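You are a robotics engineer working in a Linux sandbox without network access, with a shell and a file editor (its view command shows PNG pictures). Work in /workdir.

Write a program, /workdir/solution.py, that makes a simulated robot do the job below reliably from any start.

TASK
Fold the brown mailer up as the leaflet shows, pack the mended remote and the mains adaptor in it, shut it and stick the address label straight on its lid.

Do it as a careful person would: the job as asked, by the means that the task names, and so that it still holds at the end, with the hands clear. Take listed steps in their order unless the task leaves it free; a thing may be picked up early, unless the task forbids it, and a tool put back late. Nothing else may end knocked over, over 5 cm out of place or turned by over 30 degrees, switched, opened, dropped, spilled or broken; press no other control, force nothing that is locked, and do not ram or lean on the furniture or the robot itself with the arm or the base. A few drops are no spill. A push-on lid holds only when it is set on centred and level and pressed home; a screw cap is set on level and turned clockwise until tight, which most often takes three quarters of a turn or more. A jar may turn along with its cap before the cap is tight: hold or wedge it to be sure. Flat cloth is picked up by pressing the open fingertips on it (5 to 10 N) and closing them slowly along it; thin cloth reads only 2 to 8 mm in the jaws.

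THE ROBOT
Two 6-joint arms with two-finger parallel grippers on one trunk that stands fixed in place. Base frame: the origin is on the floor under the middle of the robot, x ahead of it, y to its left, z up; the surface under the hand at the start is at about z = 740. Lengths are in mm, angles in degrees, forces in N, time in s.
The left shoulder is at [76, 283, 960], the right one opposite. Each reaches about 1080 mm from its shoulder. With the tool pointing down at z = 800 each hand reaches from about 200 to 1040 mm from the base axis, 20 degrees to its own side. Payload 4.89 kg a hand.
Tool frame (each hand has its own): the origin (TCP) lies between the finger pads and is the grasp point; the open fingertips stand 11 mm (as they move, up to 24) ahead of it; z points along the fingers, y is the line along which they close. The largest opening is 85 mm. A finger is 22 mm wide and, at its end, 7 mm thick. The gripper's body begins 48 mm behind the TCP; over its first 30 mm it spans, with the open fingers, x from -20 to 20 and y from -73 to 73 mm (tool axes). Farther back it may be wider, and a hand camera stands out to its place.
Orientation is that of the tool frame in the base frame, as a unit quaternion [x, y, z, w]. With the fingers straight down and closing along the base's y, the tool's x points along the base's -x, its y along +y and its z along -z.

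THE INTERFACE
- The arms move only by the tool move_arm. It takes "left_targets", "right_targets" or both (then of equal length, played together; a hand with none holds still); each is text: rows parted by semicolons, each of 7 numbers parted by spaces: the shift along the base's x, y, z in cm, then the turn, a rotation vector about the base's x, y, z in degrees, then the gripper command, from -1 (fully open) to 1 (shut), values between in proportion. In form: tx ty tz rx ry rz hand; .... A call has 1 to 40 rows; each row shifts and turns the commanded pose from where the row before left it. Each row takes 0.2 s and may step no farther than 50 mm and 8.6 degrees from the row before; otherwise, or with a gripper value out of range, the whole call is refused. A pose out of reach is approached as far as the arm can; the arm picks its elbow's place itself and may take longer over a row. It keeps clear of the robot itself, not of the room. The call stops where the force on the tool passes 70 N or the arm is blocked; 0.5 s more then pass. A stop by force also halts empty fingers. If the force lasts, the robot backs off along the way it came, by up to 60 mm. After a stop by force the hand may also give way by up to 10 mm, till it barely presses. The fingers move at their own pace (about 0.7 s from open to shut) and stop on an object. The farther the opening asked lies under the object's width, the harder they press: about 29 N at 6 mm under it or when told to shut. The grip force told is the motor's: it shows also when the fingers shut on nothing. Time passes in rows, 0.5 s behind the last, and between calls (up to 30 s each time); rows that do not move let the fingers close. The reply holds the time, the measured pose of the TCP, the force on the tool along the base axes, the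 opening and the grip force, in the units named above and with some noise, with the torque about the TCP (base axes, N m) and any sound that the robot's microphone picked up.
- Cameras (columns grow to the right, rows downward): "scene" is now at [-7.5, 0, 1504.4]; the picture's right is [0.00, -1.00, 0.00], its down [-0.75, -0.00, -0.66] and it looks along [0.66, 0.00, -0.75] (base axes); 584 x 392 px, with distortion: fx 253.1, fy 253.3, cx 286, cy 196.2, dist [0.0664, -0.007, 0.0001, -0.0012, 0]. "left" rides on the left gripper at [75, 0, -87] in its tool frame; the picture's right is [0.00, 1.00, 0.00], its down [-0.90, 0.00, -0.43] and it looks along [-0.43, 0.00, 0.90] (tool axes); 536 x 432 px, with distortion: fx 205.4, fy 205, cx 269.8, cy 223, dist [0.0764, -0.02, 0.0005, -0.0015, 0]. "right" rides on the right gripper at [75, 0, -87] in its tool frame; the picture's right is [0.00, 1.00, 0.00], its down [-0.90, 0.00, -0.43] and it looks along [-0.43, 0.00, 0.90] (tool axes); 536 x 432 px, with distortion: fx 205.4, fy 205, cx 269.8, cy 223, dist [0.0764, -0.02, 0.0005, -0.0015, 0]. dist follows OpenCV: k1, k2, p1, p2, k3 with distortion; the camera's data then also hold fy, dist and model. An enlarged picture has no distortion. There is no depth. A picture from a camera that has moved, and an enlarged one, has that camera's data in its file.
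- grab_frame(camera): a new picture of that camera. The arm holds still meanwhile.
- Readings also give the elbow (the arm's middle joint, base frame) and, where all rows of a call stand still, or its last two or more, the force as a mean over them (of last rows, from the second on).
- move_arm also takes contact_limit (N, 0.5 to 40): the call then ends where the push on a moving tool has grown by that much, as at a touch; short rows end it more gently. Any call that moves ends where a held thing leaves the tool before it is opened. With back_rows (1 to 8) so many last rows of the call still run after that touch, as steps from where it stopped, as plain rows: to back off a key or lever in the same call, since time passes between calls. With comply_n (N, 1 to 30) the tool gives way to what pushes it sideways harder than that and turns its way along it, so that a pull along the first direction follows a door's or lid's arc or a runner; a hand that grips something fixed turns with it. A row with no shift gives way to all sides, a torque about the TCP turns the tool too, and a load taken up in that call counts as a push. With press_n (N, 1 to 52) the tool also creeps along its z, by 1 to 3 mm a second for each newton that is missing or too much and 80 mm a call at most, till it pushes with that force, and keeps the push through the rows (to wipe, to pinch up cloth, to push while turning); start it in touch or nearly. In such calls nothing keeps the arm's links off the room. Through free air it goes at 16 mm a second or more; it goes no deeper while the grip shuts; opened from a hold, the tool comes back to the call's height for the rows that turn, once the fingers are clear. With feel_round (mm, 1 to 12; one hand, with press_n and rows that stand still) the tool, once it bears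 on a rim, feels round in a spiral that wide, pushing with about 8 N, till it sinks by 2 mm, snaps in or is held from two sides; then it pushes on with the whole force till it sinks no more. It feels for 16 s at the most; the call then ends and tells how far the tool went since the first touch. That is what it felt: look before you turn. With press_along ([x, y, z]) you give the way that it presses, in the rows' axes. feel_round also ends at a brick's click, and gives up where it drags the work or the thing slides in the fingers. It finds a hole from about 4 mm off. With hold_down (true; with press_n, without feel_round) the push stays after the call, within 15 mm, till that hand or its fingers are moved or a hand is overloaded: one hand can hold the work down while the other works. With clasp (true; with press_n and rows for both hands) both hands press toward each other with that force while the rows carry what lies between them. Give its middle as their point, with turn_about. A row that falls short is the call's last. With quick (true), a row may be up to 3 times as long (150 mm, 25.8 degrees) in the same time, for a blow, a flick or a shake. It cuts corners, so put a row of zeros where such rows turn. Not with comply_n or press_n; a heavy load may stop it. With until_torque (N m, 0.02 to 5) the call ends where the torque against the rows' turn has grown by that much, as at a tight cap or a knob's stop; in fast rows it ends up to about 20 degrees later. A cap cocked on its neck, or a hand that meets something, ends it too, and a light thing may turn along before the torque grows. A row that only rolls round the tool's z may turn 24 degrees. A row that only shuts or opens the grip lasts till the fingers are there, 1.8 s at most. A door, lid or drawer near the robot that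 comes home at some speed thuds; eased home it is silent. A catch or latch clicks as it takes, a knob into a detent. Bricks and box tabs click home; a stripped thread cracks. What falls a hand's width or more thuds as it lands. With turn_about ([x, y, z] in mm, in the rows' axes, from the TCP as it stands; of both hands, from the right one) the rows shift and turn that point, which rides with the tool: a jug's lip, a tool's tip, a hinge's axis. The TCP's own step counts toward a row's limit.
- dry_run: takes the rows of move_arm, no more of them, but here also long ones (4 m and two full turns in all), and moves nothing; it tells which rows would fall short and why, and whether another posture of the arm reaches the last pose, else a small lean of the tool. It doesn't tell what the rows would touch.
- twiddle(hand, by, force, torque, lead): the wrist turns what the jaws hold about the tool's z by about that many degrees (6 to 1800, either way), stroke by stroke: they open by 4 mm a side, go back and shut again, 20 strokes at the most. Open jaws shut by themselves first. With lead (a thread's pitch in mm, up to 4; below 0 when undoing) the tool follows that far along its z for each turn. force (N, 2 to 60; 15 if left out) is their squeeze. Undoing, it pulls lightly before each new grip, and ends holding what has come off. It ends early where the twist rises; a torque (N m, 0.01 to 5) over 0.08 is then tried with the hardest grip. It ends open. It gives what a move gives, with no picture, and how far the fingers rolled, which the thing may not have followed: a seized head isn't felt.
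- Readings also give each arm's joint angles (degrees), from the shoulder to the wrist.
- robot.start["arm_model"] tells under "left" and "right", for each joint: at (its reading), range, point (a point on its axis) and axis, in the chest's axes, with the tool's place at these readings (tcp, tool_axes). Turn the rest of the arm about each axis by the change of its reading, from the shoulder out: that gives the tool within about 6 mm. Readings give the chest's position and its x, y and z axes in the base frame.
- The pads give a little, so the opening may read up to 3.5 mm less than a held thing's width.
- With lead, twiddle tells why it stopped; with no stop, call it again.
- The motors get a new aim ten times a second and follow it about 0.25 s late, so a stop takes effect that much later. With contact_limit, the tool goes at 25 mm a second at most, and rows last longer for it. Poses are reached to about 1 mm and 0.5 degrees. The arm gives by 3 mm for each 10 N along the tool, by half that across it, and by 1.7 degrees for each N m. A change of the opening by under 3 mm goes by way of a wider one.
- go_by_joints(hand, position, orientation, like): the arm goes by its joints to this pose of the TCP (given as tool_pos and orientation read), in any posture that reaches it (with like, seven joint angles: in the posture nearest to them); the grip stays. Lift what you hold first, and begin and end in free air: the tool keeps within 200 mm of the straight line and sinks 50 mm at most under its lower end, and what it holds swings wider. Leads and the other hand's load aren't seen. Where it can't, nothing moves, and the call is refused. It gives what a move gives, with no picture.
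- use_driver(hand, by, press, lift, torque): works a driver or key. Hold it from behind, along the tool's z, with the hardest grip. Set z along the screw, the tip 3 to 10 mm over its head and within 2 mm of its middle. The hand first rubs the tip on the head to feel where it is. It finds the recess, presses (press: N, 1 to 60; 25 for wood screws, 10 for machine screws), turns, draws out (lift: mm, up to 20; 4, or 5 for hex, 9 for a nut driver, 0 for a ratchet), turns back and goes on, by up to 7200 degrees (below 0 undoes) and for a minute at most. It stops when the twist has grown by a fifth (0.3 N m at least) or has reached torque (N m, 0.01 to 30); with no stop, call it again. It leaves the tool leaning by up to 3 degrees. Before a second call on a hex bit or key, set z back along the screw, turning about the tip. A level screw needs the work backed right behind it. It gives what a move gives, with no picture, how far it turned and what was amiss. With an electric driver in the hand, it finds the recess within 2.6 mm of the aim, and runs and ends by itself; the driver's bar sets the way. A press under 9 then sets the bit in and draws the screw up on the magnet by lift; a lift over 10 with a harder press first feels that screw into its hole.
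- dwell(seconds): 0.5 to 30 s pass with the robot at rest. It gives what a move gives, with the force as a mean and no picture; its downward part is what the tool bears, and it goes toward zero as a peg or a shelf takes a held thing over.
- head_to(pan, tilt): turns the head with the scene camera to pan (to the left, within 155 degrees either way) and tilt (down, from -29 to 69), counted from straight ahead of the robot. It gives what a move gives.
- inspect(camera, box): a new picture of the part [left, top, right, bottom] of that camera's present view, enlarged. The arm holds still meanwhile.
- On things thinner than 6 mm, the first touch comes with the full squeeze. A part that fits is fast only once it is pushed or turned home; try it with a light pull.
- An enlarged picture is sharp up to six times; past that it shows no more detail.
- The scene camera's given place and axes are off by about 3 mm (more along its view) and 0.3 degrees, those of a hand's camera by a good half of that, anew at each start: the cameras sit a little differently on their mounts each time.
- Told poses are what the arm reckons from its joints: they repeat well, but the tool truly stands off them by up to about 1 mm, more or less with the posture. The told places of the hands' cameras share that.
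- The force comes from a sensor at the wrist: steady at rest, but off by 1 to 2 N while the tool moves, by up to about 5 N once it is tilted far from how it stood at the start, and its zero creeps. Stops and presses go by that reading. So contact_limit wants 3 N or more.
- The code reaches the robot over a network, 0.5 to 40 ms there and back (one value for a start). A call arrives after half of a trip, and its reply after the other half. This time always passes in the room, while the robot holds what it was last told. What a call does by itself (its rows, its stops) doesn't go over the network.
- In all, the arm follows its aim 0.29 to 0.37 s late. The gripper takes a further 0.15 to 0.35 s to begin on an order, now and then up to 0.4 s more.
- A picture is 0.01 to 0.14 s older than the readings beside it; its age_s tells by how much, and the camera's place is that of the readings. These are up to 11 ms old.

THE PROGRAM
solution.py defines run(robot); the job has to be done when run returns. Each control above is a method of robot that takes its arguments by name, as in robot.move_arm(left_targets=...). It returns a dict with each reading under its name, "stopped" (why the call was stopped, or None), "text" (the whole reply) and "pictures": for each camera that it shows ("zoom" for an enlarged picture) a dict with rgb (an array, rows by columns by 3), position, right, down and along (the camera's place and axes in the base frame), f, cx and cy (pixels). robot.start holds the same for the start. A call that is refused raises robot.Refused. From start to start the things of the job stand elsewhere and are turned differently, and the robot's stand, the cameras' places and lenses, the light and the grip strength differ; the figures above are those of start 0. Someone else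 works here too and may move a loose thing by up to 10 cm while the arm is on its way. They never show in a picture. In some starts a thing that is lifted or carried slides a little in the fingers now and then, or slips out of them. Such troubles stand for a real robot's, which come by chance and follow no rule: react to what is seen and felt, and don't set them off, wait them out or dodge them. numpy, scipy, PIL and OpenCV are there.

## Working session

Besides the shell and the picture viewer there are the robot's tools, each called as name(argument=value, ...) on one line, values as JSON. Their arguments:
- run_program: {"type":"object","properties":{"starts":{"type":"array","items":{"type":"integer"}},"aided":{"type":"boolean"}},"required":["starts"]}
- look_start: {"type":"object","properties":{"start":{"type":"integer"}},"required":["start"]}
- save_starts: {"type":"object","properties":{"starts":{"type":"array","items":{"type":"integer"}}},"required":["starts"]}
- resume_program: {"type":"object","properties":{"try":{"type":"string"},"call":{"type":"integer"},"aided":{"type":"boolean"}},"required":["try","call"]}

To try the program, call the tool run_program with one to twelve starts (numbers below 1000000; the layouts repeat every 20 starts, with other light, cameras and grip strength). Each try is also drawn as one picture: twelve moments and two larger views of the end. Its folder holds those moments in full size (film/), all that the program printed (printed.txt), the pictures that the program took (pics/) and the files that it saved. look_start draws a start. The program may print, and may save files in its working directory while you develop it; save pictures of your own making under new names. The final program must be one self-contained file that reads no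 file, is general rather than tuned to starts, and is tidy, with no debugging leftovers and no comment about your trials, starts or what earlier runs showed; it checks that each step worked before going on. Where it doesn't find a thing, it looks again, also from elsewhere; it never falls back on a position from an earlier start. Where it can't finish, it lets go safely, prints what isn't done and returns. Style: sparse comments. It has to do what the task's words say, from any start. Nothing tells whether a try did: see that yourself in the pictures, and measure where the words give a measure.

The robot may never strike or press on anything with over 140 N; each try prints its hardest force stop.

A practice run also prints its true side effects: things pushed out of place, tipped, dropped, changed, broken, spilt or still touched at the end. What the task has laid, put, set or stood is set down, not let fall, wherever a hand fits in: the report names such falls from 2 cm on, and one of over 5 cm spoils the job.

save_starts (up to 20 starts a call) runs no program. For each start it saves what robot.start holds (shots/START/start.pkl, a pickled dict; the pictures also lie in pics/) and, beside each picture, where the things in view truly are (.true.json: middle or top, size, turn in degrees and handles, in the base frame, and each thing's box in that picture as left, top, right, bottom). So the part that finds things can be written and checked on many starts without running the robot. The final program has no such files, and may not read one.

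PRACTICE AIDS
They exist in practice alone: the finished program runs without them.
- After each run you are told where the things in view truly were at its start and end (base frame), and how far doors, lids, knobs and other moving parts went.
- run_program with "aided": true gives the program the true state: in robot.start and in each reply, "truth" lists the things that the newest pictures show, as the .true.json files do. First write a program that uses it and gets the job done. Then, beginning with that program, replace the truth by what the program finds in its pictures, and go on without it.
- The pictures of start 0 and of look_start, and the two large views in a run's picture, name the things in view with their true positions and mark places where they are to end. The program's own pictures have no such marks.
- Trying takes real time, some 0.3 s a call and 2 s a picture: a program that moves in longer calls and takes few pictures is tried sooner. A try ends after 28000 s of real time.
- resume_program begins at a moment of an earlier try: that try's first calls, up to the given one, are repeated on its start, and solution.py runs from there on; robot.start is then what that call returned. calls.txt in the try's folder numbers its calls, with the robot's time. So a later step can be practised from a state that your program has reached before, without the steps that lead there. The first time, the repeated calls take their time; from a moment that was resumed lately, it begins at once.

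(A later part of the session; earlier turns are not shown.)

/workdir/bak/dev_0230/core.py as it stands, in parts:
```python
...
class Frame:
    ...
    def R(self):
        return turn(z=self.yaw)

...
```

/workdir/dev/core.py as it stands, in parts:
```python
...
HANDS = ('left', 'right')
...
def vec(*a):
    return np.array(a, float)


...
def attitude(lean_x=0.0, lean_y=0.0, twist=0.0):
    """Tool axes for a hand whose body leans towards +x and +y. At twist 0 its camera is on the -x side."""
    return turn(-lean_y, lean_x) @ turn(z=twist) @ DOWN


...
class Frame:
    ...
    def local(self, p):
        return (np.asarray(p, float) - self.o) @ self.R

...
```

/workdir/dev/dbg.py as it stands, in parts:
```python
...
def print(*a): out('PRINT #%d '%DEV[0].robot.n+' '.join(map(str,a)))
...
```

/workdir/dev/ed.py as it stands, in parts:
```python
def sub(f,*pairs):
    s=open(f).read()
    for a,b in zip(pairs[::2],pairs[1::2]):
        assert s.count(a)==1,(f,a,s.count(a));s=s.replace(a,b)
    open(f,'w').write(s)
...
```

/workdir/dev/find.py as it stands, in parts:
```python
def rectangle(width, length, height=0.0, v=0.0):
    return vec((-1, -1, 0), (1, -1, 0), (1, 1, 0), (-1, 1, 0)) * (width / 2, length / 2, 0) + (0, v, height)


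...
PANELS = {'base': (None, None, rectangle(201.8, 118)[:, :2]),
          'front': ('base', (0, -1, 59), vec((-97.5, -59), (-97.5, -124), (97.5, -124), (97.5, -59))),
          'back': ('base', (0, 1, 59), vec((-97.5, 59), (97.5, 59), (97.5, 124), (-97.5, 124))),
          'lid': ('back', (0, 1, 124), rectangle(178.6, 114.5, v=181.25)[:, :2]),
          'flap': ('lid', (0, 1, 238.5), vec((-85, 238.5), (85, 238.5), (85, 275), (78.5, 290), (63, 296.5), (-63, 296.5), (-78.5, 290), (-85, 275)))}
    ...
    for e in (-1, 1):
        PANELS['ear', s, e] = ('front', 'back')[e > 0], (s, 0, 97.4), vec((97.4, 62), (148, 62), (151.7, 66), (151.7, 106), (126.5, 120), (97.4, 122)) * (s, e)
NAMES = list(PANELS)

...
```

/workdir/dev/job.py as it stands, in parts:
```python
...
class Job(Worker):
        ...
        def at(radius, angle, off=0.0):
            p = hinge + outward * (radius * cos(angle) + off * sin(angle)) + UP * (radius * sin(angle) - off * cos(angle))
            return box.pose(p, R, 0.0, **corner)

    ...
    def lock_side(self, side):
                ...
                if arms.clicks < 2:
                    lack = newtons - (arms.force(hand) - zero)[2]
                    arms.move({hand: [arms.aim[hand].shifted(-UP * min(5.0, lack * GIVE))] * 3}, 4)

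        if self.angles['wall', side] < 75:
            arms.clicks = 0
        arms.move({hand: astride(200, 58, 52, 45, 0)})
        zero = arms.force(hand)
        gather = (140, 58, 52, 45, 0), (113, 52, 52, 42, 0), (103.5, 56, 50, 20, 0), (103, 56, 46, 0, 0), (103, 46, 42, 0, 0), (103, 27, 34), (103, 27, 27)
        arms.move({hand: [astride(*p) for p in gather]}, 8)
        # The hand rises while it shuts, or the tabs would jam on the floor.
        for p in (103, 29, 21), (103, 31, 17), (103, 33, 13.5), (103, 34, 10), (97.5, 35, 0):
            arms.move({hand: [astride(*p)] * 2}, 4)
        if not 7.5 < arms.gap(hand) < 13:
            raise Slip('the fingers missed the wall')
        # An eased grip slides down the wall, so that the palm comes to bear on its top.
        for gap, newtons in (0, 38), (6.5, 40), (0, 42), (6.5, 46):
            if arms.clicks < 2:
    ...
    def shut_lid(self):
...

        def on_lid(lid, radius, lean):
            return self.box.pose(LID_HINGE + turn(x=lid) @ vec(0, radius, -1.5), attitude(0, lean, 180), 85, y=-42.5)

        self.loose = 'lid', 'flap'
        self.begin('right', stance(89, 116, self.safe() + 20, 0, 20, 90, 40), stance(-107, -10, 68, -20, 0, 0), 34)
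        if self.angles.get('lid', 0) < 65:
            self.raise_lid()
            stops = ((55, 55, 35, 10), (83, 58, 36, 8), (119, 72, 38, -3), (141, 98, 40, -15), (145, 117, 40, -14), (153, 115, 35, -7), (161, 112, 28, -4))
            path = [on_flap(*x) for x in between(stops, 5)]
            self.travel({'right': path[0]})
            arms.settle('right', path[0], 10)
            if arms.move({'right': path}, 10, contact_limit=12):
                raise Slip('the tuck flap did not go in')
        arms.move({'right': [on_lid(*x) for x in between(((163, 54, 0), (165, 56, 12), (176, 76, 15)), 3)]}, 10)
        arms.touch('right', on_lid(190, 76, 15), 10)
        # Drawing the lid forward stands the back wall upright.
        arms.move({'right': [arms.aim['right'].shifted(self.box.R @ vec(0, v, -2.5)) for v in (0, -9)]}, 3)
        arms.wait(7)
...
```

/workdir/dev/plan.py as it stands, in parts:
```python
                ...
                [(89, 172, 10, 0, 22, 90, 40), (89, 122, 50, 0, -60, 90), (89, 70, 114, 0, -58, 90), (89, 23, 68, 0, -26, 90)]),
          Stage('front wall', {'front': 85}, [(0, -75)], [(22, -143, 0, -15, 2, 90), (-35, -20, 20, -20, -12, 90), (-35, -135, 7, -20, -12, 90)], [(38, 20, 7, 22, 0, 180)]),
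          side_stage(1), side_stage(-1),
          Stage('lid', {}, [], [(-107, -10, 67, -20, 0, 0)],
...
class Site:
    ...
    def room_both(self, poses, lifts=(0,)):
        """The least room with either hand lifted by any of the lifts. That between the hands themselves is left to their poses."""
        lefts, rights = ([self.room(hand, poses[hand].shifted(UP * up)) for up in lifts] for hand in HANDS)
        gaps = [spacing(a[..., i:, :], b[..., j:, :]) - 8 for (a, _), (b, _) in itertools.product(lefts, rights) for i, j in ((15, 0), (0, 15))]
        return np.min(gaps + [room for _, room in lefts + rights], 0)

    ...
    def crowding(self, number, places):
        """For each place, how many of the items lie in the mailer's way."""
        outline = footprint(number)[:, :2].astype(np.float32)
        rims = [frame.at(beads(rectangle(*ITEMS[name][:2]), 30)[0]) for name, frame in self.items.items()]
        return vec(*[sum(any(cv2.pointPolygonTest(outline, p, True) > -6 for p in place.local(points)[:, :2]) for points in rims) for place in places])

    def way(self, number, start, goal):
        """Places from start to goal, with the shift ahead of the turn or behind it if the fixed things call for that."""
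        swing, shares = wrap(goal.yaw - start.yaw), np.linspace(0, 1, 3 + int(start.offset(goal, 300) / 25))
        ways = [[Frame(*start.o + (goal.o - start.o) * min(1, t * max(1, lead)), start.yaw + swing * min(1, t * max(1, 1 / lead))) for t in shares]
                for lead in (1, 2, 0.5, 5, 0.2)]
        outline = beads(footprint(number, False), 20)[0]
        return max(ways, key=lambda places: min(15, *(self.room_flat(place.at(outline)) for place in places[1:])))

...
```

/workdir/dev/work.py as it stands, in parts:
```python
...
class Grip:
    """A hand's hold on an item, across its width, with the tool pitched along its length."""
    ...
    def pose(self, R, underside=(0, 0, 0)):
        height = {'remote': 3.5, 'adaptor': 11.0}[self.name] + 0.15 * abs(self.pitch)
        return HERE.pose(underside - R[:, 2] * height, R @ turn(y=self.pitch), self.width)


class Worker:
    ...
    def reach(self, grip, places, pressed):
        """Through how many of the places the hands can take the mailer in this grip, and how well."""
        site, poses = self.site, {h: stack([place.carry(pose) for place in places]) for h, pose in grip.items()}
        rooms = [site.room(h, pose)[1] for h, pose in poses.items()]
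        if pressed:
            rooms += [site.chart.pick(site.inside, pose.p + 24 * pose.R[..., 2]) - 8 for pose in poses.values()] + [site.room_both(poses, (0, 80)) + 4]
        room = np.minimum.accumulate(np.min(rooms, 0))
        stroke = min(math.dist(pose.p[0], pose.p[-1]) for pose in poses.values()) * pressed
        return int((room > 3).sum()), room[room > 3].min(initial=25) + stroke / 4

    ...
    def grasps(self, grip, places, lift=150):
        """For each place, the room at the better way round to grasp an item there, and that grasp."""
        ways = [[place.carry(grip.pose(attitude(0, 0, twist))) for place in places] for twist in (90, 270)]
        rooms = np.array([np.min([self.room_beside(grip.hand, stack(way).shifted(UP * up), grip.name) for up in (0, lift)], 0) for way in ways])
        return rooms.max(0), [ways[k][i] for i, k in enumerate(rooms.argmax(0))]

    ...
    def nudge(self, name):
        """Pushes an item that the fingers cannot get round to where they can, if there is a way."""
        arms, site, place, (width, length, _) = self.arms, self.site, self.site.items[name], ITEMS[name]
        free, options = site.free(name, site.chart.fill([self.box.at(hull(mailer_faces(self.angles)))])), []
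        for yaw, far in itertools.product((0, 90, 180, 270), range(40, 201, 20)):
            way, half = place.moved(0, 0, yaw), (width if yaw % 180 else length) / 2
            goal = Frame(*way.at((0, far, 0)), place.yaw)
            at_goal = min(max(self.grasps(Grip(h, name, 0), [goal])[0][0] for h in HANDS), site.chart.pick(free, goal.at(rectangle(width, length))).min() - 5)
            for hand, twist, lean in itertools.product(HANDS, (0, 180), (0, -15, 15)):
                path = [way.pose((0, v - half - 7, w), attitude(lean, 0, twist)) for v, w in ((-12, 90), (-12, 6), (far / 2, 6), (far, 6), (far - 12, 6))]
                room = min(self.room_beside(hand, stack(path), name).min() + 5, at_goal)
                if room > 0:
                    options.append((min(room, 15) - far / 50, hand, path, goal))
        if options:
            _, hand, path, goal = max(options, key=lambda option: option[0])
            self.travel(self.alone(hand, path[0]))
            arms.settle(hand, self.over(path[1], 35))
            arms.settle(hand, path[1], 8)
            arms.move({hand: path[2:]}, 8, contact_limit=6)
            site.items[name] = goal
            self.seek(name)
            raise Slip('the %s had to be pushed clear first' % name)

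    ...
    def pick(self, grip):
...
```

```bash
cd /workdir/dev; python3 - <<'E'
from ed import *
sub('find.py',"""        PANELS['ear', s, e] = ('front', 'back')[e > 0], (s, 0, 97.4), vec((97.4, 62), (148, 62), (151.7, 66), (151.7, 106), (126.5, 120), (97.4, 122)) * (s, e)
""","""        PANELS['ear', s, e] = (('front', 'back')[e > 0], (s, 0, 97.4),
                               vec((97.4, 62), (148, 62), (151.7, 66), (151.7, 106), (126.5, 120), (97.4, 122)) * (s, e))
""")
sub('plan.py',"""[(0, -75)], [(22, -143, 0, -15, 2, 90), (-35, -20, 20, -20, -12, 90), (-35, -135, 7, -20, -12, 90)], [(38, 20, 7, 22, 0, 180)]),""",
"""[(0, -75)],
                [(22, -143, 0, -15, 2, 90), (-35, -20, 20, -20, -12, 90), (-35, -135, 7, -20, -12, 90)], [(38, 20, 7, 22, 0, 180)]),""",
"""        return vec(*[sum(any(cv2.pointPolygonTest(outline, p, True) > -6 for p in place.local(points)[:, :2]) for points in rims) for place in places])
""","""        return vec(*[sum(any(cv2.pointPolygonTest(outline, p, True) > -6 for p in place.local(points)[:, :2]) for points in rims)
                     for place in places])
""")
sub('work.py',"""            rooms += [site.chart.pick(site.inside, pose.p + 24 * pose.R[..., 2]) - 8 for pose in poses.values()] + [site.room_both(poses, (0, 80)) + 4]
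""","""            rooms += [site.chart.pick(site.inside, pose.p + 24 * pose.R[..., 2]) - 8 for pose in poses.values()]
            rooms += [site.room_both(poses, (0, 80)) + 4]
""",
"""            at_goal = min(max(self.grasps(Grip(h, name, 0), [goal])[0][0] for h in HANDS), site.chart.pick(free, goal.at(rectangle(width, length))).min() - 5)
""","""            at_goal = min(max(self.grasps(Grip(h, name, 0), [goal])[0][0] for h in HANDS),
                          site.chart.pick(free, goal.at(rectangle(width, length))).min() - 5)
""",
"""                path = [way.pose((0, v - half - 7, w), attitude(lean, 0, twist)) for v, w in ((-12, 90), (-12, 6), (far / 2, 6), (far, 6), (far - 12, 6))]
""","""                path = [way.pose((0, v - half - 7, w), attitude(lean, 0, twist))
                        for v, w in ((-12, 90), (-12, 6), (far / 2, 6), (far, 6), (far - 12, 6))]
""")
sub('job.py',"""        gather = (140, 58, 52, 45, 0), (113, 52, 52, 42, 0), (103.5, 56, 50, 20, 0), (103, 56, 46, 0, 0), (103, 46, 42, 0, 0), (103, 27, 34), (103, 27, 27)
""","""        gather = ((140, 58, 52, 45, 0), (113, 52, 52, 42, 0), (103.5, 56, 50, 20, 0), (103, 56, 46, 0, 0), (103, 46, 42, 0, 0),
                  (103, 27, 34), (103, 27, 27))
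""",
"""            stops = ((55, 55, 35, 10), (83, 58, 36, 8), (119, 72, 38, -3), (141, 98, 40, -15), (145, 117, 40, -14), (153, 115, 35, -7), (161, 112, 28, -4))
""","""            stops = ((55, 55, 35, 10), (83, 58, 36, 8), (119, 72, 38, -3), (141, 98, 40, -15), (145, 117, 40, -14), (153, 115, 35, -7),
                     (161, 112, 28, -4))
""")
E
./mk.sh; python3 unused.py; python3 - <<'E'
import importlib.util
s=importlib.util.spec_from_file_location('s','/workdir/solution.py');m=importlib.util.module_from_spec(s);s.loader.exec_module(m);print('ok',len(m.STAGES))
E
mkdir -p ../bak/dev_run078; cp core.py see.py find.py plan.py work.py job.py dbg.py ../bak/dev_run078; df -h /workdir | tail -1
```

```text
1711 ../solution.py
undefined set()
longest [143, 144, 144, 144, 144, 145, 146, 147, 147, 149, 150, 150]
[]
ok 7
/dev/vda        252G  3.8G   78G   5% /
```

run_program(starts=[200,201,202,203,204,207,209,211,212,213,215,218], aided=false)

```text
start 200: the program ran to its end; ended at 883 s after 467 calls; force stops 0; side effects: none; picture: runs/079_start200/film.png
truly, at the start (base frame, mm): brown mailer middle [606.0, 53.0, 741.0], turned -104.0 degrees; mended remote middle [622.0, 327.0, 748.0], turned -84.0 degrees; brown mailer inside top [610.0, 52.0, 743.0], turned -104.0 degrees; mains adaptor middle [760.0, 282.0, 751.0], turned -24.0 degrees; address label middle [665.0, -315.0, 815.0], turned -101.0 degrees; brown mailer left inner wall middle [655.0, 252.0, 741.0], turned to 0.0 degrees (shut 90.0, open 0.0); brown mailer left wall top middle [647.0, 217.0, 741.0], turned to 0.0 degrees (shut 90.0, open 0.0); brown mailer right wall top middle [565.0, -111.0, 741.0], turned to 0.0 degrees (shut 90.0, open 0.0); brown mailer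 right inner wall middle [556.0, -146.0, 741.0], turned to 0.0 degrees (shut 90.0, open 0.0); brown mailer right outer wall middle [573.0, -77.0, 741.0], turned to -0.0 degrees (shut 90.0, open 0.0); brown mailer left outer wall middle [638.0, 183.0, 741.0], turned to -0.0 degrees (shut 90.0, open 0.0); brown mailer right front ear middle [488.0, -45.0, 741.0], turned to -0.0 degrees (shut 90.0, open 0.0); brown mailer left front ear middle [548.0, 195.0, 741.0], turned to -0.0 degrees (shut 90.0, open 0.0); brown mailer right back ear middle [663.0, -89.0, 741.0], turned to 0.0 degrees (shut 90.0, open 0.0); brown mailer left back ear middle [723.0, 151.0, 741.0], turned to 0.0 degrees (shut 90.0, open 0.0); brown mailer front wall middle [517.0, 75.0, 741.0], turned to 0.0 degrees (shut 90.0, open 0.0)
truly, at the end (base frame, mm): brown mailer middle [561.0, 42.0, 741.0], turned -91.0 degrees; mended remote middle [619.0, 265.0, 761.0], turned 43.0 degrees; brown mailer inside top [565.0, 42.0, 743.0], turned -91.0 degrees; mains adaptor middle [793.0, 309.0, 751.0], turned -30.0 degrees; address label middle [666.0, -315.0, 815.0], turned -100.0 degrees; leaflet middle [955.0, -329.0, 882.0], turned -93.0 degrees; label feeder middle [702.0, -321.0, 777.0], turned -100.0 degrees; brown mailer right lid wing middle [671.0, -49.0, 848.0], turned to 89.6 degrees (shut 90.0, open 0.0); brown mailer tuck flap middle [743.0, 39.0, 872.0], turned to 52.5 degrees (shut 90.0, open 0.0); brown mailer lid middle [680.0, 40.0, 825.0], turned to -65.5 degrees (shut 90.0, open 0.0); brown mailer right wall top middle [559.0, -56.0, 807.0], turned to 83.8 degrees (shut 90.0, open 0.0); brown mailer right back ear middle [595.0, -56.0, 775.0], turned to 89.5 degrees (shut 90.0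, open 0.0); mast strap middle [755.0, -480.0, 747.0], turned 0.0 degrees; brown mailer right outer wall middle [559.0, -59.0, 774.0], turned to 89.6 degrees (shut 90.0, open 0.0); brown mailer left wall top middle [562.0, 140.0, 807.0], turned to 88.3 degrees (shut 90.0, open 0.0); brown mailer right inner wall middle [560.0, -52.0, 775.0], turned to 95.5 degrees (shut 90.0, open 0.0)
truly, parts that move: brown mailer left inner wall turns from 90 (shut) to 0 (open) degrees: 0 at the start, -0.1 to 110.5 on the way, 91.1 at the end; brown mailer left wall top turns from 90 (shut) to 0 (open) degrees: 0 at the start, 0 to 93.3 on the way, 88.3 at the end; brown mailer right wall top turns from 90 (shut) to 0 (open) degrees: 0 at the start, 0 to 90.8 on the way, 83.8 at the end; brown mailer right inner wall turns from 90 (shut) to 0 (open) degrees: 0 at the start, 0 to 110.8 on the way, 95.5 at the end; brown mailer right outer wall turns from 90 (shut) to 0 (open) degrees: -0 at the start, -0 to 90 on the way, 89.6 at the end; brown mailer left outer wall turns from 90 (shut) to 0 (open) degrees: -0 at the start, -0.1 to 90.1 on the way, 89.5 at the end; brown mailer right front ear turns from 90 (shut) to 0 (open) degrees: -0 at the start, -21.7 to 150.1 on the way, 89.5 at the end; brown mailer left front ear turns from 90 (shut) to 0 (open) degrees: -0 at the start, -21.7 to 150.2 on the way, 89.5 at the end
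Trying again to pack the remote: the remote slipped out.
Stopped: the remote was not found again. Not done: pack the remote, pack the adaptor, shut the lid, stick the label on, press the label down.

start 201: the program ran to its end; ended at 841 s after 494 calls; force stops 2, the hardest at 70 N; side effects: none; picture: runs/079_start201/film.png
truly, at the start (base frame, mm): brown mailer middle [626.0, 85.0, 741.0], turned -51.0 degrees; mended remote middle [556.0, 398.0, 748.0], turned -31.0 degrees; brown mailer inside top [629.0, 87.0, 743.0], turned -51.0 degrees; mains adaptor middle [365.0, 296.0, 751.0], turned -59.0 degrees; address label middle [869.0, -36.0, 815.0], turned -62.0 degrees; brown mailer right front ear middle [634.0, -68.0, 741.0], turned to -0.0 degrees (shut 90.0, open 0.0); brown mailer front wall middle [555.0, 27.0, 741.0], turned to 0.0 degrees (shut 90.0, open 0.0); brown mailer left lid wing middle [696.0, 288.0, 741.0], turned to 0.0 degrees (shut 90.0, open 0.0); brown mailer left back ear middle [618.0, 238.0, 741.0], turned to 0.0 degrees (shut 90.0, open 0.0); brown mailer left inner wall middle [497.0, 244.0, 741.0], turned to 0.0 degrees (shut 90.0, open 0.0); brown mailer right outer wall middle [710.0, -19.0, 741.0], turned to -0.0 degrees (shut 90.0, open 0.0); brown mailer left wall top middle [519.0, 217.0, 741.0], turned to 0.0 degrees (shut 90.0, open 0.0); brown mailer right wall top middle [732.0, -47.0, 741.0], turned to 0.0 degrees (shut 90.0, open 0.0); brown mailer right inner wall middle [755.0, -74.0, 741.0], turned to 0.0 degrees (shut 90.0, open 0.0); brown mailer left outer wall middle [542.0, 189.0, 741.0], turned to -0.0 degrees (shut 90.0, open 0.0); brown mailer left front ear middle [478.0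, 124.0, 741.0], turned to -0.0 degrees (shut 90.0, open 0.0)
truly, at the end (base frame, mm): brown mailer middle [520.0, 248.0, 741.0], turned -108.0 degrees; mended remote middle [581.0, 539.0, 748.0], turned -90.0 degrees; brown mailer inside top [524.0, 247.0, 743.0], turned -108.0 degrees; mains adaptor middle [306.0, 243.0, 751.0], turned -135.0 degrees; address label middle [869.0, -36.0, 815.0], turned -62.0 degrees; brown mailer tuck flap middle [715.0, 184.0, 877.0], turned to 53.0 degrees (shut 90.0, open 0.0); brown mailer right lid wing middle [629.0, 118.0, 836.0], turned to 89.6 degrees (shut 90.0, open 0.0); brown mailer lid middle [669.0, 199.0, 815.0], turned to -5.2 degrees (shut 90.0, open 0.0); brown mailer left lid wing middle [684.0, 287.0, 835.0], turned to 94.4 degrees (shut 90.0, open 0.0); brown mailer back wall middle [600.0, 222.0, 762.0], turned to 39.6 degrees (shut 90.0, open 0.0); brown mailer right back ear middle [561.0, 105.0, 761.0], turned to 0.1 degrees (shut 90.0, open 0.0); brown mailer front wall middle [434.0, 276.0, 742.0], turned to 0.8 degrees (shut 90.0, open 0.0); brown mailer left front ear middle [473.0, 394.0, 742.0], turned to 0.0 degrees (shut 90.0, open 0.0); brown mailer left outer wall middle [562.0, 375.0, 742.0], turned to 0.1 degrees (shut 90.0, open 0.0); brown mailer left back ear middle [638.0, 340.0, 761.0], turned to 0.2 degrees (shut 90.0, open 0.0); brown mailer left wall top middle [573.0, 409.0, 742.0], turned to -0.1 degrees (shut 90.0, open 0.0)
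truly, parts that move: brown mailer right front ear turns from 90 (shut) to 0 (open) degrees: -0 at the start, -0 to 0.1 on the way, 0.1 at the end; brown mailer front wall turns from 90 (shut) to 0 (open) degrees: 0 at the start, 0 to 1 on the way, 0.8 at the end; brown mailer left lid wing turns from 90 (shut) to 0 (open) degrees: 0 at the start, 0 to 160.4 on the way, 94.4 at the end; brown mailer left back ear turns from 90 (shut) to 0 (open) degrees: 0 at the start, 0 to 0.3 on the way, 0.2 at the end; brown mailer left inner wall turns from 90 (shut) to 0 (open) degrees: 0 at the start, 0 to 0.4 on the way, 0.1 at the end; brown mailer right outer wall turns from 90 (shut) to 0 (open) degrees: -0 at the start, -0.1 to 0.1 on the way, 0 at the end; brown mailer left wall top turns from 90 (shut) to 0 (open) degrees: 0 at the start, -0.3 to 0 on the way, -0.1 at the end; brown mailer right wall top turns from 90 (shut) to 0 (open) degrees: 0 at the start, -1 to 1.2 on the way, 0.7 at the end
Trying again to crease the right wing: a hand ran into something.
Trying again to raise the back wall: the card does not stay as it was folded.
Trying again to raise the back wall: the card does not stay as it was folded.
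Trying again to raise the back wall: the card does not stay as it was folded.
Trying again to raise the back wall: the card does not stay as it was folded.
Trying again to raise the back wall: the card does not stay as it was folded.
Trying again to raise the back wall: the card does not stay as it was folded.
Stopped: it did not work in six tries. Not done: raise the back wall, raise the front wall, lock the right side, lock the left side, pack the remote, pack the adaptor, shut the lid, stick the label on, press the label down.

start 202: the program ran to its end; ended at 1265 s after 724 calls; force stops 0; side effects: none; picture: runs/079_start202/film.png
truly, at the start (base frame, mm): brown mailer middle [636.0, -42.0, 741.0], turned -25.0 degrees; mended remote middle [407.0, 119.0, 748.0], turned 126.0 degrees; brown mailer inside top [638.0, -39.0, 743.0], turned -25.0 degrees; mains adaptor middle [527.0, 221.0, 751.0], turned -167.0 degrees; address label middle [838.0, -332.0, 815.0], turned -32.0 degrees; brown mailer right front ear middle [711.0, -176.0, 741.0], turned to -0.0 degrees (shut 90.0, open 0.0); brown mailer front wall middle [598.0, -125.0, 741.0], turned to 0.0 degrees (shut 90.0, open 0.0); brown mailer right outer wall middle [757.0, -98.0, 741.0], turned to -0.0 degrees (shut 90.0, open 0.0); label feeder middle [858.0, -301.0, 777.0], turned -32.0 degrees; brown mailer right wall top middle [790.0, -113.0, 741.0], turned to 0.0 degrees (shut 90.0, open 0.0); brown mailer left lid wing middle [609.0, 171.0, 741.0], turned to 0.0 degrees (shut 90.0, open 0.0); brown mailer right inner wall middle [822.0, -128.0, 741.0], turned to 0.0 degrees (shut 90.0, open 0.0); brown mailer lid middle [712.0, 123.0, 741.0], turned to -0.0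 degrees (shut 90.0, open 0.0); brown mailer left back ear middle [561.0, 91.0, 741.0], turned to 0.0 degrees (shut 90.0, open 0.0); brown mailer tuck flap middle [748.0, 201.0, 741.0], turned to -0.0 degrees (shut 90.0, open 0.0); brown mailer left front ear middle [486.0, -73.0, 741.0], turned to -0.0 degrees (shut 90.0, open 0.0)
truly, at the end (base frame, mm): address label middle [560.0, -53.0, 806.0], turned -85.0 degrees; brown mailer left wall top middle [550.0, 65.0, 807.0], turned to 84.9 degrees (shut 90.0, open 0.0); brown mailer lid middle [557.0, -33.0, 804.0], turned to 91.2 degrees (shut 90.0, open 0.0); brown mailer right wall top middle [563.0, -130.0, 807.0], turned to 83.0 degrees (shut 90.0, open 0.0); brown mailer left front ear middle [514.0, 62.0, 775.0], turned to 89.5 degrees (shut 90.0, open 0.0); brown mailer left inner wall middle [550.0, 61.0, 775.0], turned to 94.4 degrees (shut 90.0, open 0.0); brown mailer left outer wall middle [549.0, 68.0, 774.0], turned to 89.6 degrees (shut 90.0, open 0.0); brown mailer front wall middle [495.0, -37.0, 774.0], turned to 85.0 degrees (shut 90.0, open 0.0); brown mailer tuck flap middle [500.0, -36.0, 773.0], turned to 88.3 degrees (shut 90.0, open 0.0); brown mailer right lid wing middle [563.0, -122.0, 780.0], turned to 90.3 degrees (shut 90.0, open 0.0); brown mailer back wall middle [615.0, -29.0, 774.0], turned to 91.1 degrees (shut 90.0, open 0.0); brown mailer right inner wall middle [563.0, -126.0, 775.0], turned to 96.3 degrees (shut 90.0, open 0.0); brown mailer right outer wall middle [563.0, -133.0, 774.0], turned to 89.6 degrees (shut 90.0, open 0.0); brown mailer right front ear middle [528.0, -132.0, 775.0], turned to 89.5 degrees (shut 90.0, open 0.0); label feeder middle [858.0, -301.0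, 777.0], turned -32.0 degrees
truly, parts that move: brown mailer right front ear turns from 90 (shut) to 0 (open) degrees: -0 at the start, -20.2 to 150.9 on the way, 89.5 at the end; brown mailer front wall turns from 90 (shut) to 0 (open) degrees: 0 at the start, 0 to 143.7 on the way, 85 at the end; brown mailer right outer wall turns from 90 (shut) to 0 (open) degrees: -0 at the start, -0.1 to 90.5 on the way, 89.6 at the end; brown mailer right wall top turns from 90 (shut) to 0 (open) degrees: 0 at the start, -1.2 to 84.2 on the way, 83 at the end; brown mailer left lid wing turns from 90 (shut) to 0 (open) degrees: 0 at the start, 0 to 159.5 on the way, 93.6 at the end; brown mailer right inner wall turns from 90 (shut) to 0 (open) degrees: 0 at the start, -0.1 to 116.7 on the way, 96.3 at the end; brown mailer lid turns from 90 (shut) to 0 (open) degrees: -0 at the start, -105 to 94.3 on the way, 91.2 at the end; brown mailer left back ear turns from 90 (shut) to 0 (open) degrees: 0 at the start, -52.1 to 149.6 on the way, 89.5 at the end

start 203: the program ran to its end; ended at 1245 s after 691 calls; force stops 1, the hardest at 70 N; side effects: none; picture: runs/079_start203/film.png
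truly, at the start (base frame, mm): brown mailer middle [406.0, -357.0, 741.0], turned -128.0 degrees; mended remote middle [281.0, -109.0, 748.0], turned 95.0 degrees; brown mailer inside top [409.0, -359.0, 743.0], turned -128.0 degrees; mains adaptor middle [654.0, -196.0, 751.0], turned 176.0 degrees; address label middle [394.0, -762.0, 815.0], turned -55.0 degrees; brown mailer left inner wall middle [531.0, -195.0, 741.0], turned to 0.0 degrees (shut 90.0, open 0.0); brown mailer right back ear middle [402.0, -510.0, 741.0], turned to 0.0 degrees (shut 90.0, open 0.0); brown mailer right lid wing middle [481.0, -558.0, 741.0], turned to 0.0 degrees (shut 90.0, open 0.0); brown mailer back wall middle [479.0, -413.0, 741.0], turned to -0.0 degrees (shut 90.0, open 0.0); brown mailer lid middle [550.0, -468.0, 741.0], turned to -0.0 degrees (shut 90.0, open 0.0); brown mailer left wall top middle [509.0, -223.0, 741.0], turned to 0.0 degrees (shut 90.0, open 0.0); brown mailer right outer wall middle [325.0, -463.0, 741.0], turned to -0.0 degrees (shut 90.0, open 0.0); brown mailer left outer wall middle [487.0, -251.0, 741.0], turned to -0.0 degrees (shut 90.0, open 0.0); brown mailer right wall top middle [303.0, -491.0, 741.0], turned to 0.0 degrees (shut 90.0, open 0.0); brown mailer left front ear middle [410.0, -204.0, 741.0], turned to -0.0 degrees (shut 90.0, open 0.0); brown mailer tuck flap middle [618.0, -520.0, 741.0], turned to -0.0 degrees (shut 90.0, open 0.0)
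truly, at the end (base frame, mm): address label middle [414.0, -248.0, 806.0], turned -151.0 degrees; brown mailer left wall top middle [514.0, -189.0, 807.0], turned to 84.9 degrees (shut 90.0, open 0.0); brown mailer lid middle [429.0, -237.0, 804.0], turned to 91.2 degrees (shut 90.0, open 0.0); brown mailer left front ear middle [497.0, -159.0, 774.0], turned to 89.5 degrees (shut 90.0, open 0.0); brown mailer front wall middle [399.0, -183.0, 774.0], turned to 85.9 degrees (shut 90.0, open 0.0); brown mailer tuck flap middle [401.0, -188.0, 773.0], turned to 88.3 degrees (shut 90.0, open 0.0); brown mailer left inner wall middle [510.0, -191.0, 775.0], turned to 94.5 degrees (shut 90.0, open 0.0); brown mailer left outer wall middle [517.0, -188.0, 774.0], turned to 89.6 degrees (shut 90.0, open 0.0); brown mailer right wall top middle [343.0, -285.0, 807.0], turned to 81.9 degrees (shut 90.0, open 0.0); brown mailer back wall middle [457.0, -288.0, 774.0], turned to 91.1 degrees (shut 90.0, open 0.0); brown mailer right lid wing middle [351.0, -281.0, 780.0], turned to 89.3 degrees (shut 90.0, open 0.0); brown mailer right inner wall middle [347.0, -283.0, 775.0], turned to 97.4 degrees (shut 90.0, open 0.0); brown mailer right outer wall middle [340.0, -286.0, 774.0], turned to 89.6 degrees (shut 90.0, open 0.0); brown mailer right front ear middle [326.0, -254.0, 774.0], turned to 89.5 degrees (shut 90.0, open 0.0); label feeder middle [425.0, -741.0, 777.0], turned -55.0 degrees
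truly, parts that move: brown mailer left inner wall turns from 90 (shut) to 0 (open) degrees: 0 at the start, -0.1 to 110.4 on the way, 94.5 at the end; brown mailer right back ear turns from 90 (shut) to 0 (open) degrees: 0 at the start, -60.7 to 150.1 on the way, 89.5 at the end; brown mailer right lid wing turns from 90 (shut) to 0 (open) degrees: 0 at the start, 0 to 159.4 on the way, 89.3 at the end; brown mailer back wall turns from 90 (shut) to 0 (open) degrees: -0 at the start, -0.1 to 155.7 on the way, 91.1 at the end; brown mailer lid turns from 90 (shut) to 0 (open) degrees: -0 at the start, -108.5 to 91.2 on the way, 91.2 at the end; brown mailer left wall top turns from 90 (shut) to 0 (open) degrees: 0 at the start, 0 to 97.7 on the way, 84.9 at the end; brown mailer right outer wall turns from 90 (shut) to 0 (open) degrees: -0 at the start, -0 to 90.4 on the way, 89.6 at the end; brown mailer left outer wall turns from 90 (shut) to 0 (open) degrees: -0 at the start, -0.1 to 90.4 on the way, 89.6 at the end
Trying again to pack the adaptor: the adaptor is not where it was.
Trying again to pack the adaptor: the adaptor had to be pushed clear first.

start 204: the program ran to its end; ended at 1082 s after 581 calls; force stops 1, the hardest at 70 N; side effects: none; picture: runs/079_start204/film.png
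truly, at the start (base frame, mm): brown mailer middle [611.0, 32.0, 741.0], turned -108.0 degrees; mended remote middle [547.0, 298.0, 748.0], turned -6.0 degrees; brown mailer inside top [615.0, 30.0, 743.0], turned -108.0 degrees; mains adaptor middle [792.0, 224.0, 751.0], turned -134.0 degrees; address label middle [761.0, -295.0, 815.0], turned -88.0 degrees; brown mailer right inner wall middle [549.0, -163.0, 741.0], turned to 0.0 degrees (shut 90.0, open 0.0); brown mailer right wall top middle [559.0, -130.0, 741.0], turned to 0.0 degrees (shut 90.0, open 0.0); brown mailer right outer wall middle [570.0, -95.0, 741.0], turned to -0.0 degrees (shut 90.0, open 0.0); brown mailer right front ear middle [488.0, -58.0, 741.0], turned to -0.0 degrees (shut 90.0, open 0.0); brown mailer right back ear middle [659.0, -114.0, 741.0], turned to 0.0 degrees (shut 90.0, open 0.0); brown mailer left inner wall middle [674.0, 226.0, 741.0], turned to 0.0 degrees (shut 90.0, open 0.0); brown mailer left front ear middle [563.0, 177.0, 741.0], turned to -0.0 degrees (shut 90.0, open 0.0); brown mailer left wall top middle [663.0, 193.0, 741.0], turned to 0.0 degrees (shut 90.0, open 0.0); brown mailer left outer wall middle [652.0, 159.0, 741.0], turned to -0.0 degrees (shut 90.0, open 0.0); brown mailer right lid wing middle [750.0, -132.0, 741.0], turned to 0.0 degrees (shut 90.0, open 0.0); brown mailer front wall middle [524.0, 60.0, 741.0], turned to 0.0 degrees (shut 90.0, open 0.0)
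truly, at the end (base frame, mm): brown mailer middle [566.0, 43.0, 741.0], turned -93.0 degrees; address label middle [566.0, 23.0, 806.0], turned -94.0 degrees; brown mailer left wall top middle [571.0, 141.0, 807.0], turned to 86.6 degrees (shut 90.0, open 0.0); brown mailer right wall top middle [561.0, -55.0, 807.0], turned to 82.0 degrees (shut 90.0, open 0.0); brown mailer left lid wing middle [571.0, 131.0, 780.0], turned to 94.0 degrees (shut 90.0, open 0.0); brown mailer right lid wing middle [563.0, -47.0, 780.0], turned to 89.8 degrees (shut 90.0, open 0.0); brown mailer lid middle [567.0, 43.0, 804.0], turned to 91.2 degrees (shut 90.0, open 0.0); brown mailer left outer wall middle [571.0, 144.0, 774.0], turned to 89.6 degrees (shut 90.0, open 0.0); brown mailer left inner wall middle [571.0, 137.0, 775.0], turned to 92.7 degrees (shut 90.0, open 0.0); brown mailer right inner wall middle [562.0, -51.0, 775.0], turned to 97.3 degrees (shut 90.0, open 0.0); brown mailer right outer wall middle [561.0, -58.0, 774.0], turned to 89.6 degrees (shut 90.0, open 0.0); brown mailer left front ear middle [535.0, 142.0, 775.0], turned to 89.5 degrees (shut 90.0, open 0.0); brown mailer right front ear middle [526.0, -53.0, 775.0], turned to 89.5 degrees (shut 90.0, open 0.0); brown mailer back wall middle [625.0, 40.0, 774.0], turned to 91.1 degrees (shut 90.0, open 0.0); brown mailer tuck flap middle [510.0, 46.0, 773.0], turned to 88.3 degrees (shut 90.0, open 0.0); brown mailer front wall middle [504.0, 46.0, 774.0], turned to 84.5 degrees (shut 90.0, open 0.0)
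truly, parts that move: brown mailer right inner wall turns from 90 (shut) to 0 (open) degrees: 0 at the start, -0.1 to 132.4 on the way, 97.3 at the end; brown mailer right wall top turns from 90 (shut) to 0 (open) degrees: 0 at the start, -0.2 to 83.7 on the way, 82 at the end; brown mailer right outer wall turns from 90 (shut) to 0 (open) degrees: -0 at the start, -0 to 90.4 on the way, 89.6 at the end; brown mailer right front ear turns from 90 (shut) to 0 (open) degrees: -0 at the start, -22 to 150.3 on the way, 89.5 at the end; brown mailer right back ear turns from 90 (shut) to 0 (open) degrees: 0 at the start, -60 to 149.9 on the way, 89.5 at the end; brown mailer left inner wall turns from 90 (shut) to 0 (open) degrees: 0 at the start, -0.1 to 107 on the way, 92.7 at the end; brown mailer left front ear turns from 90 (shut) to 0 (open) degrees: -0 at the start, -22 to 150.4 on the way, 89.5 at the end; brown mailer left wall top turns from 90 (shut) to 0 (open) degrees: 0 at the start, 0 to 92.2 on the way, 86.6 at the end

start 207: the program ran to its end; ended at 1149 s after 599 calls; force stops 1, the hardest at 70 N; side effects: none; picture: runs/079_start207/film.png
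truly, at the start (base frame, mm): brown mailer middle [525.0, 72.0, 741.0], turned -73.0 degrees; mended remote middle [320.0, 217.0, 748.0], turned -74.0 degrees; brown mailer inside top [529.0, 73.0, 743.0], turned -73.0 degrees; mains adaptor middle [587.0, 349.0, 751.0], turned -79.0 degrees; address label middle [752.0, -268.0, 815.0], turned -44.0 degrees; brown mailer right inner wall middle [584.0, -124.0, 741.0], turned to 0.0 degrees (shut 90.0, open 0.0); brown mailer right wall top middle [574.0, -91.0, 741.0], turned to 0.0 degrees (shut 90.0, open 0.0); brown mailer right outer wall middle [563.0, -56.0, 741.0], turned to -0.0 degrees (shut 90.0, open 0.0); brown mailer right front ear middle [474.0, -73.0, 741.0], turned to -0.0 degrees (shut 90.0, open 0.0); brown mailer right back ear middle [647.0, -21.0, 741.0], turned to 0.0 degrees (shut 90.0, open 0.0); brown mailer front wall middle [438.0, 45.0, 741.0], turned to 0.0 degrees (shut 90.0, open 0.0); brown mailer left inner wall middle [466.0, 268.0, 741.0], turned to 0.0 degrees (shut 90.0, open 0.0); label feeder middle [778.0, -241.0, 777.0], turned -44.0 degrees; brown mailer left wall top middle [476.0, 234.0, 741.0], turned to 0.0 degrees (shut 90.0, open 0.0); brown mailer right lid wing middle [732.0, 15.0, 741.0], turned to 0.0 degrees (shut 90.0, open 0.0); brown mailer back wall middle [613.0, 98.0, 741.0], turned to -0.0 degrees (shut 90.0, open 0.0)
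truly, at the end (base frame, mm): address label middle [577.0, 15.0, 806.0], turned -104.0 degrees; brown mailer left wall top middle [606.0, 133.0, 807.0], turned to 88.9 degrees (shut 90.0, open 0.0); brown mailer lid middle [582.0, 39.0, 804.0], turned to 91.2 degrees (shut 90.0, open 0.0); brown mailer left front ear middle [573.0, 142.0, 774.0], turned to 89.5 degrees (shut 90.0, open 0.0); brown mailer front wall middle [522.0, 54.0, 774.0], turned to 85.9 degrees (shut 90.0, open 0.0); brown mailer tuck flap middle [527.0, 53.0, 773.0], turned to 88.3 degrees (shut 90.0, open 0.0); brown mailer right wall top middle [557.0, -56.0, 807.0], turned to 81.8 degrees (shut 90.0, open 0.0); brown mailer left inner wall middle [606.0, 129.0, 775.0], turned to 90.5 degrees (shut 90.0, open 0.0); brown mailer left outer wall middle [607.0, 136.0, 774.0], turned to 89.6 degrees (shut 90.0, open 0.0); brown mailer back wall middle [638.0, 24.0, 774.0], turned to 91.1 degrees (shut 90.0, open 0.0); brown mailer right lid wing middle [560.0, -48.0, 780.0], turned to 89.9 degrees (shut 90.0, open 0.0); brown mailer right inner wall middle [558.0, -52.0, 775.0], turned to 97.5 degrees (shut 90.0, open 0.0); brown mailer right outer wall middle [556.0, -59.0, 774.0], turned to 89.6 degrees (shut 90.0, open 0.0); brown mailer right front ear middle [523.0, -47.0, 774.0], turned to 89.5 degrees (shut 90.0, open 0.0); label feeder middle [778.0, -241.0, 777.0], turned -44.0 degrees; leaflet middle [1092.0, -24.0, 882.0], turned -44.0 degrees
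truly, parts that move: brown mailer right inner wall turns from 90 (shut) to 0 (open) degrees: 0 at the start, 0 to 130.7 on the way, 97.5 at the end; brown mailer right wall top turns from 90 (shut) to 0 (open) degrees: 0 at the start, -0.3 to 83.4 on the way, 81.8 at the end; brown mailer right outer wall turns from 90 (shut) to 0 (open) degrees: -0 at the start, -0 to 90.4 on the way, 89.6 at the end; brown mailer right front ear turns from 90 (shut) to 0 (open) degrees: -0 at the start, -18.2 to 150.7 on the way, 89.5 at the end; brown mailer right back ear turns from 90 (shut) to 0 (open) degrees: 0 at the start, -59.1 to 150 on the way, 89.5 at the end; brown mailer front wall turns from 90 (shut) to 0 (open) degrees: 0 at the start, 0 to 143 on the way, 85.9 at the end; brown mailer left inner wall turns from 90 (shut) to 0 (open) degrees: 0 at the start, 0 to 135.4 on the way, 90.5 at the end; brown mailer left wall top turns from 90 (shut) to 0 (open) degrees: 0 at the start, -0.4 to 89.1 on the way, 88.9 at the end

start 209: the program ran to its end; ended at 1234 s after 647 calls; force stops 0; side effects: none; picture: runs/079_start209/film.png
truly, at the start (base frame, mm): brown mailer middle [434.0, -466.0, 741.0], turned -73.0 degrees; mended remote middle [278.0, -122.0, 748.0], turned 44.0 degrees; brown mailer inside top [438.0, -465.0, 743.0], turned -73.0 degrees; mains adaptor middle [435.0, -133.0, 751.0], turned 104.0 degrees; address label middle [450.0, -798.0, 815.0], turned -75.0 degrees; brown mailer right back ear middle [557.0, -557.0, 741.0], turned to 0.0 degrees (shut 90.0, open 0.0); brown mailer right outer wall middle [474.0, -594.0, 741.0], turned to -0.0 degrees (shut 90.0, open 0.0); brown mailer right wall top middle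 [485.0, -628.0, 741.0], turned to 0.0 degrees (shut 90.0, open 0.0); brown mailer right inner wall middle [495.0, -661.0, 741.0], turned to 0.0 degrees (shut 90.0, open 0.0); brown mailer right lid wing middle [642.0, -520.0, 741.0], turned to 0.0 degrees (shut 90.0, open 0.0); label feeder middle [485.0, -789.0, 777.0], turned -75.0 degrees; brown mailer back wall middle [522.0, -439.0, 741.0], turned to -0.0 degrees (shut 90.0, open 0.0); brown mailer right front ear middle [385.0, -611.0, 741.0], turned to -0.0 degrees (shut 90.0, open 0.0); leaflet middle [659.0, -850.0, 882.0], turned -90.0 degrees; brown mailer lid middle [608.0, -412.0, 741.0], turned to -0.0 degrees (shut 90.0, open 0.0); brown mailer front wall middle [347.0, -493.0, 741.0], turned to 0.0 degrees (shut 90.0, open 0.0)
truly, at the end (base frame, mm): address label middle [396.0, -262.0, 806.0], turned -150.0 degrees; brown mailer left wall top middle [498.0, -202.0, 807.0], turned to 85.4 degrees (shut 90.0, open 0.0); brown mailer lid middle [413.0, -252.0, 804.0], turned to 91.3 degrees (shut 90.0, open 0.0); brown mailer left front ear middle [480.0, -172.0, 774.0], turned to 89.5 degrees (shut 90.0, open 0.0); brown mailer front wall middle [382.0, -198.0, 774.0], turned to 86.1 degrees (shut 90.0, open 0.0); brown mailer left inner wall middle [494.0, -204.0, 775.0], turned to 93.9 degrees (shut 90.0, open 0.0); brown mailer tuck flap middle [385.0, -203.0, 773.0], turned to 88.2 degrees (shut 90.0, open 0.0); brown mailer right wall top middle [329.0, -301.0, 807.0], turned to 86.1 degrees (shut 90.0, open 0.0); brown mailer left outer wall middle [500.0, -200.0, 774.0], turned to 89.6 degrees (shut 90.0, open 0.0); brown mailer back wall middle [443.0, -302.0, 774.0], turned to 91.0 degrees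 (shut 90.0, open 0.0); brown mailer right lid wing middle [336.0, -297.0, 780.0], turned to 89.7 degrees (shut 90.0, open 0.0); brown mailer right inner wall middle [332.0, -299.0, 775.0], turned to 93.3 degrees (shut 90.0, open 0.0); brown mailer right outer wall middle [326.0, -302.0, 774.0], turned to 89.6 degrees (shut 90.0, open 0.0); brown mailer right front ear middle [311.0, -271.0, 774.0], turned to 89.5 degrees (shut 90.0, open 0.0)
truly, parts that move: brown mailer right back ear turns from 90 (shut) to 0 (open) degrees: 0 at the start, -53.3 to 149.6 on the way, 89.5 at the end; brown mailer right outer wall turns from 90 (shut) to 0 (open) degrees: -0 at the start, -0 to 90.1 on the way, 89.6 at the end; brown mailer right wall top turns from 90 (shut) to 0 (open) degrees: 0 at the start, 0 to 87.3 on the way, 86.1 at the end; brown mailer right inner wall turns from 90 (shut) to 0 (open) degrees: 0 at the start, 0 to 114.7 on the way, 93.3 at the end; brown mailer right lid wing turns from 90 (shut) to 0 (open) degrees: 0 at the start, 0 to 160.7 on the way, 89.7 at the end; brown mailer back wall turns from 90 (shut) to 0 (open) degrees: -0 at the start, -0.1 to 153.5 on the way, 91 at the end; brown mailer right front ear turns from 90 (shut) to 0 (open) degrees: -0 at the start, -23.7 to 150.7 on the way, 89.5 at the end; brown mailer lid turns from 90 (shut) to 0 (open) degrees: -0 at the start, -106 to 91.3 on the way, 91.3 at the end

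start 211: the program ran to its end; ended at 1124 s after 596 calls; force stops 0; side effects: none; picture: runs/079_start211/film.png
truly, at the start (base frame, mm): brown mailer middle [689.0, 23.0, 741.0], turned -65.0 degrees; mended remote middle [463.0, 136.0, 748.0], turned -38.0 degrees; brown mailer inside top [692.0, 24.0, 743.0], turned -65.0 degrees; mains adaptor middle [722.0, 306.0, 751.0], turned 27.0 degrees; address label middle [953.0, -178.0, 815.0], turned -77.0 degrees; brown mailer left inner wall middle [602.0, 208.0, 741.0], turned to 0.0 degrees (shut 90.0, open 0.0); brown mailer left wall top middle [617.0, 176.0, 741.0], turned to 0.0 degrees (shut 90.0, open 0.0); brown mailer right front ear middle [659.0, -128.0, 741.0], turned to -0.0 degrees (shut 90.0, open 0.0); brown mailer left outer wall middle [632.0, 143.0, 741.0], turned to -0.0 degrees (shut 90.0, open 0.0); brown mailer left front ear middle [555.0, 97.0, 741.0], turned to -0.0 degrees (shut 90.0, open 0.0); brown mailer front wall middle [606.0, -16.0, 741.0], turned to 0.0 degrees (shut 90.0, open 0.0); brown mailer left back ear middle [718.0, 173.0, 741.0], turned to 0.0 degrees (shut 90.0, open 0.0); brown mailer right outer wall middle [745.0, -98.0, 741.0], turned to -0.0 degrees (shut 90.0, open 0.0); brown mailer right wall top middle [760.0, -131.0, 741.0], turned to 0.0 degrees (shut 90.0, open 0.0); brown mailer right inner wall middle [775.0, -163.0, 741.0], turned to 0.0 degrees (shut 90.0, open 0.0); brown mailer left lid wing middle [806.0, 202.0, 741.0], turned to 0.0 degrees (shut 90.0, open 0.0)
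truly, at the end (base frame, mm): brown mailer middle [576.0, -27.0, 741.0], turned -57.0 degrees; address label middle [594.0, -37.0, 806.0], turned -57.0 degrees; brown mailer left wall top middle [522.0, 55.0, 807.0], turned to 85.0 degrees (shut 90.0, open 0.0); brown mailer right wall top middle [630.0, -108.0, 807.0], turned to 83.9 degrees (shut 90.0, open 0.0); brown mailer left lid wing middle [533.0, 50.0, 780.0], turned to 93.9 degrees (shut 90.0, open 0.0); brown mailer lid middle [581.0, -24.0, 804.0], turned to 96.0 degrees (shut 90.0, open 0.0); brown mailer left inner wall middle [524.0, 52.0, 775.0], turned to 94.4 degrees (shut 90.0, open 0.0); brown mailer left outer wall middle [520.0, 58.0, 774.0], turned to 89.6 degrees (shut 90.0, open 0.0); brown mailer right lid wing middle [630.0, -98.0, 780.0], turned to 89.5 degrees (shut 90.0, open 0.0); brown mailer left front ear middle [492.0, 35.0, 775.0], turned to 89.5 degrees (shut 90.0, open 0.0); brown mailer right inner wall middle [627.0, -105.0, 775.0], turned to 95.4 degrees (shut 90.0, open 0.0); brown mailer right outer wall middle [631.0, -111.0, 774.0], turned to 89.6 degrees (shut 90.0, open 0.0); brown mailer right front ear middle [600.0, -128.0, 775.0], turned to 89.5 degrees (shut 90.0, open 0.0); brown mailer back wall middle [627.0, 7.0, 774.0], turned to 86.2 degrees (shut 90.0, open 0.0); brown mailer tuck flap middle [531.0, -56.0, 773.0], turned to 82.9 degrees (shut 90.0, open 0.0); brown mailer front wall middle [524.0, -61.0, 774.0], turned to 85.1 degrees (shut 90.0, open 0.0)
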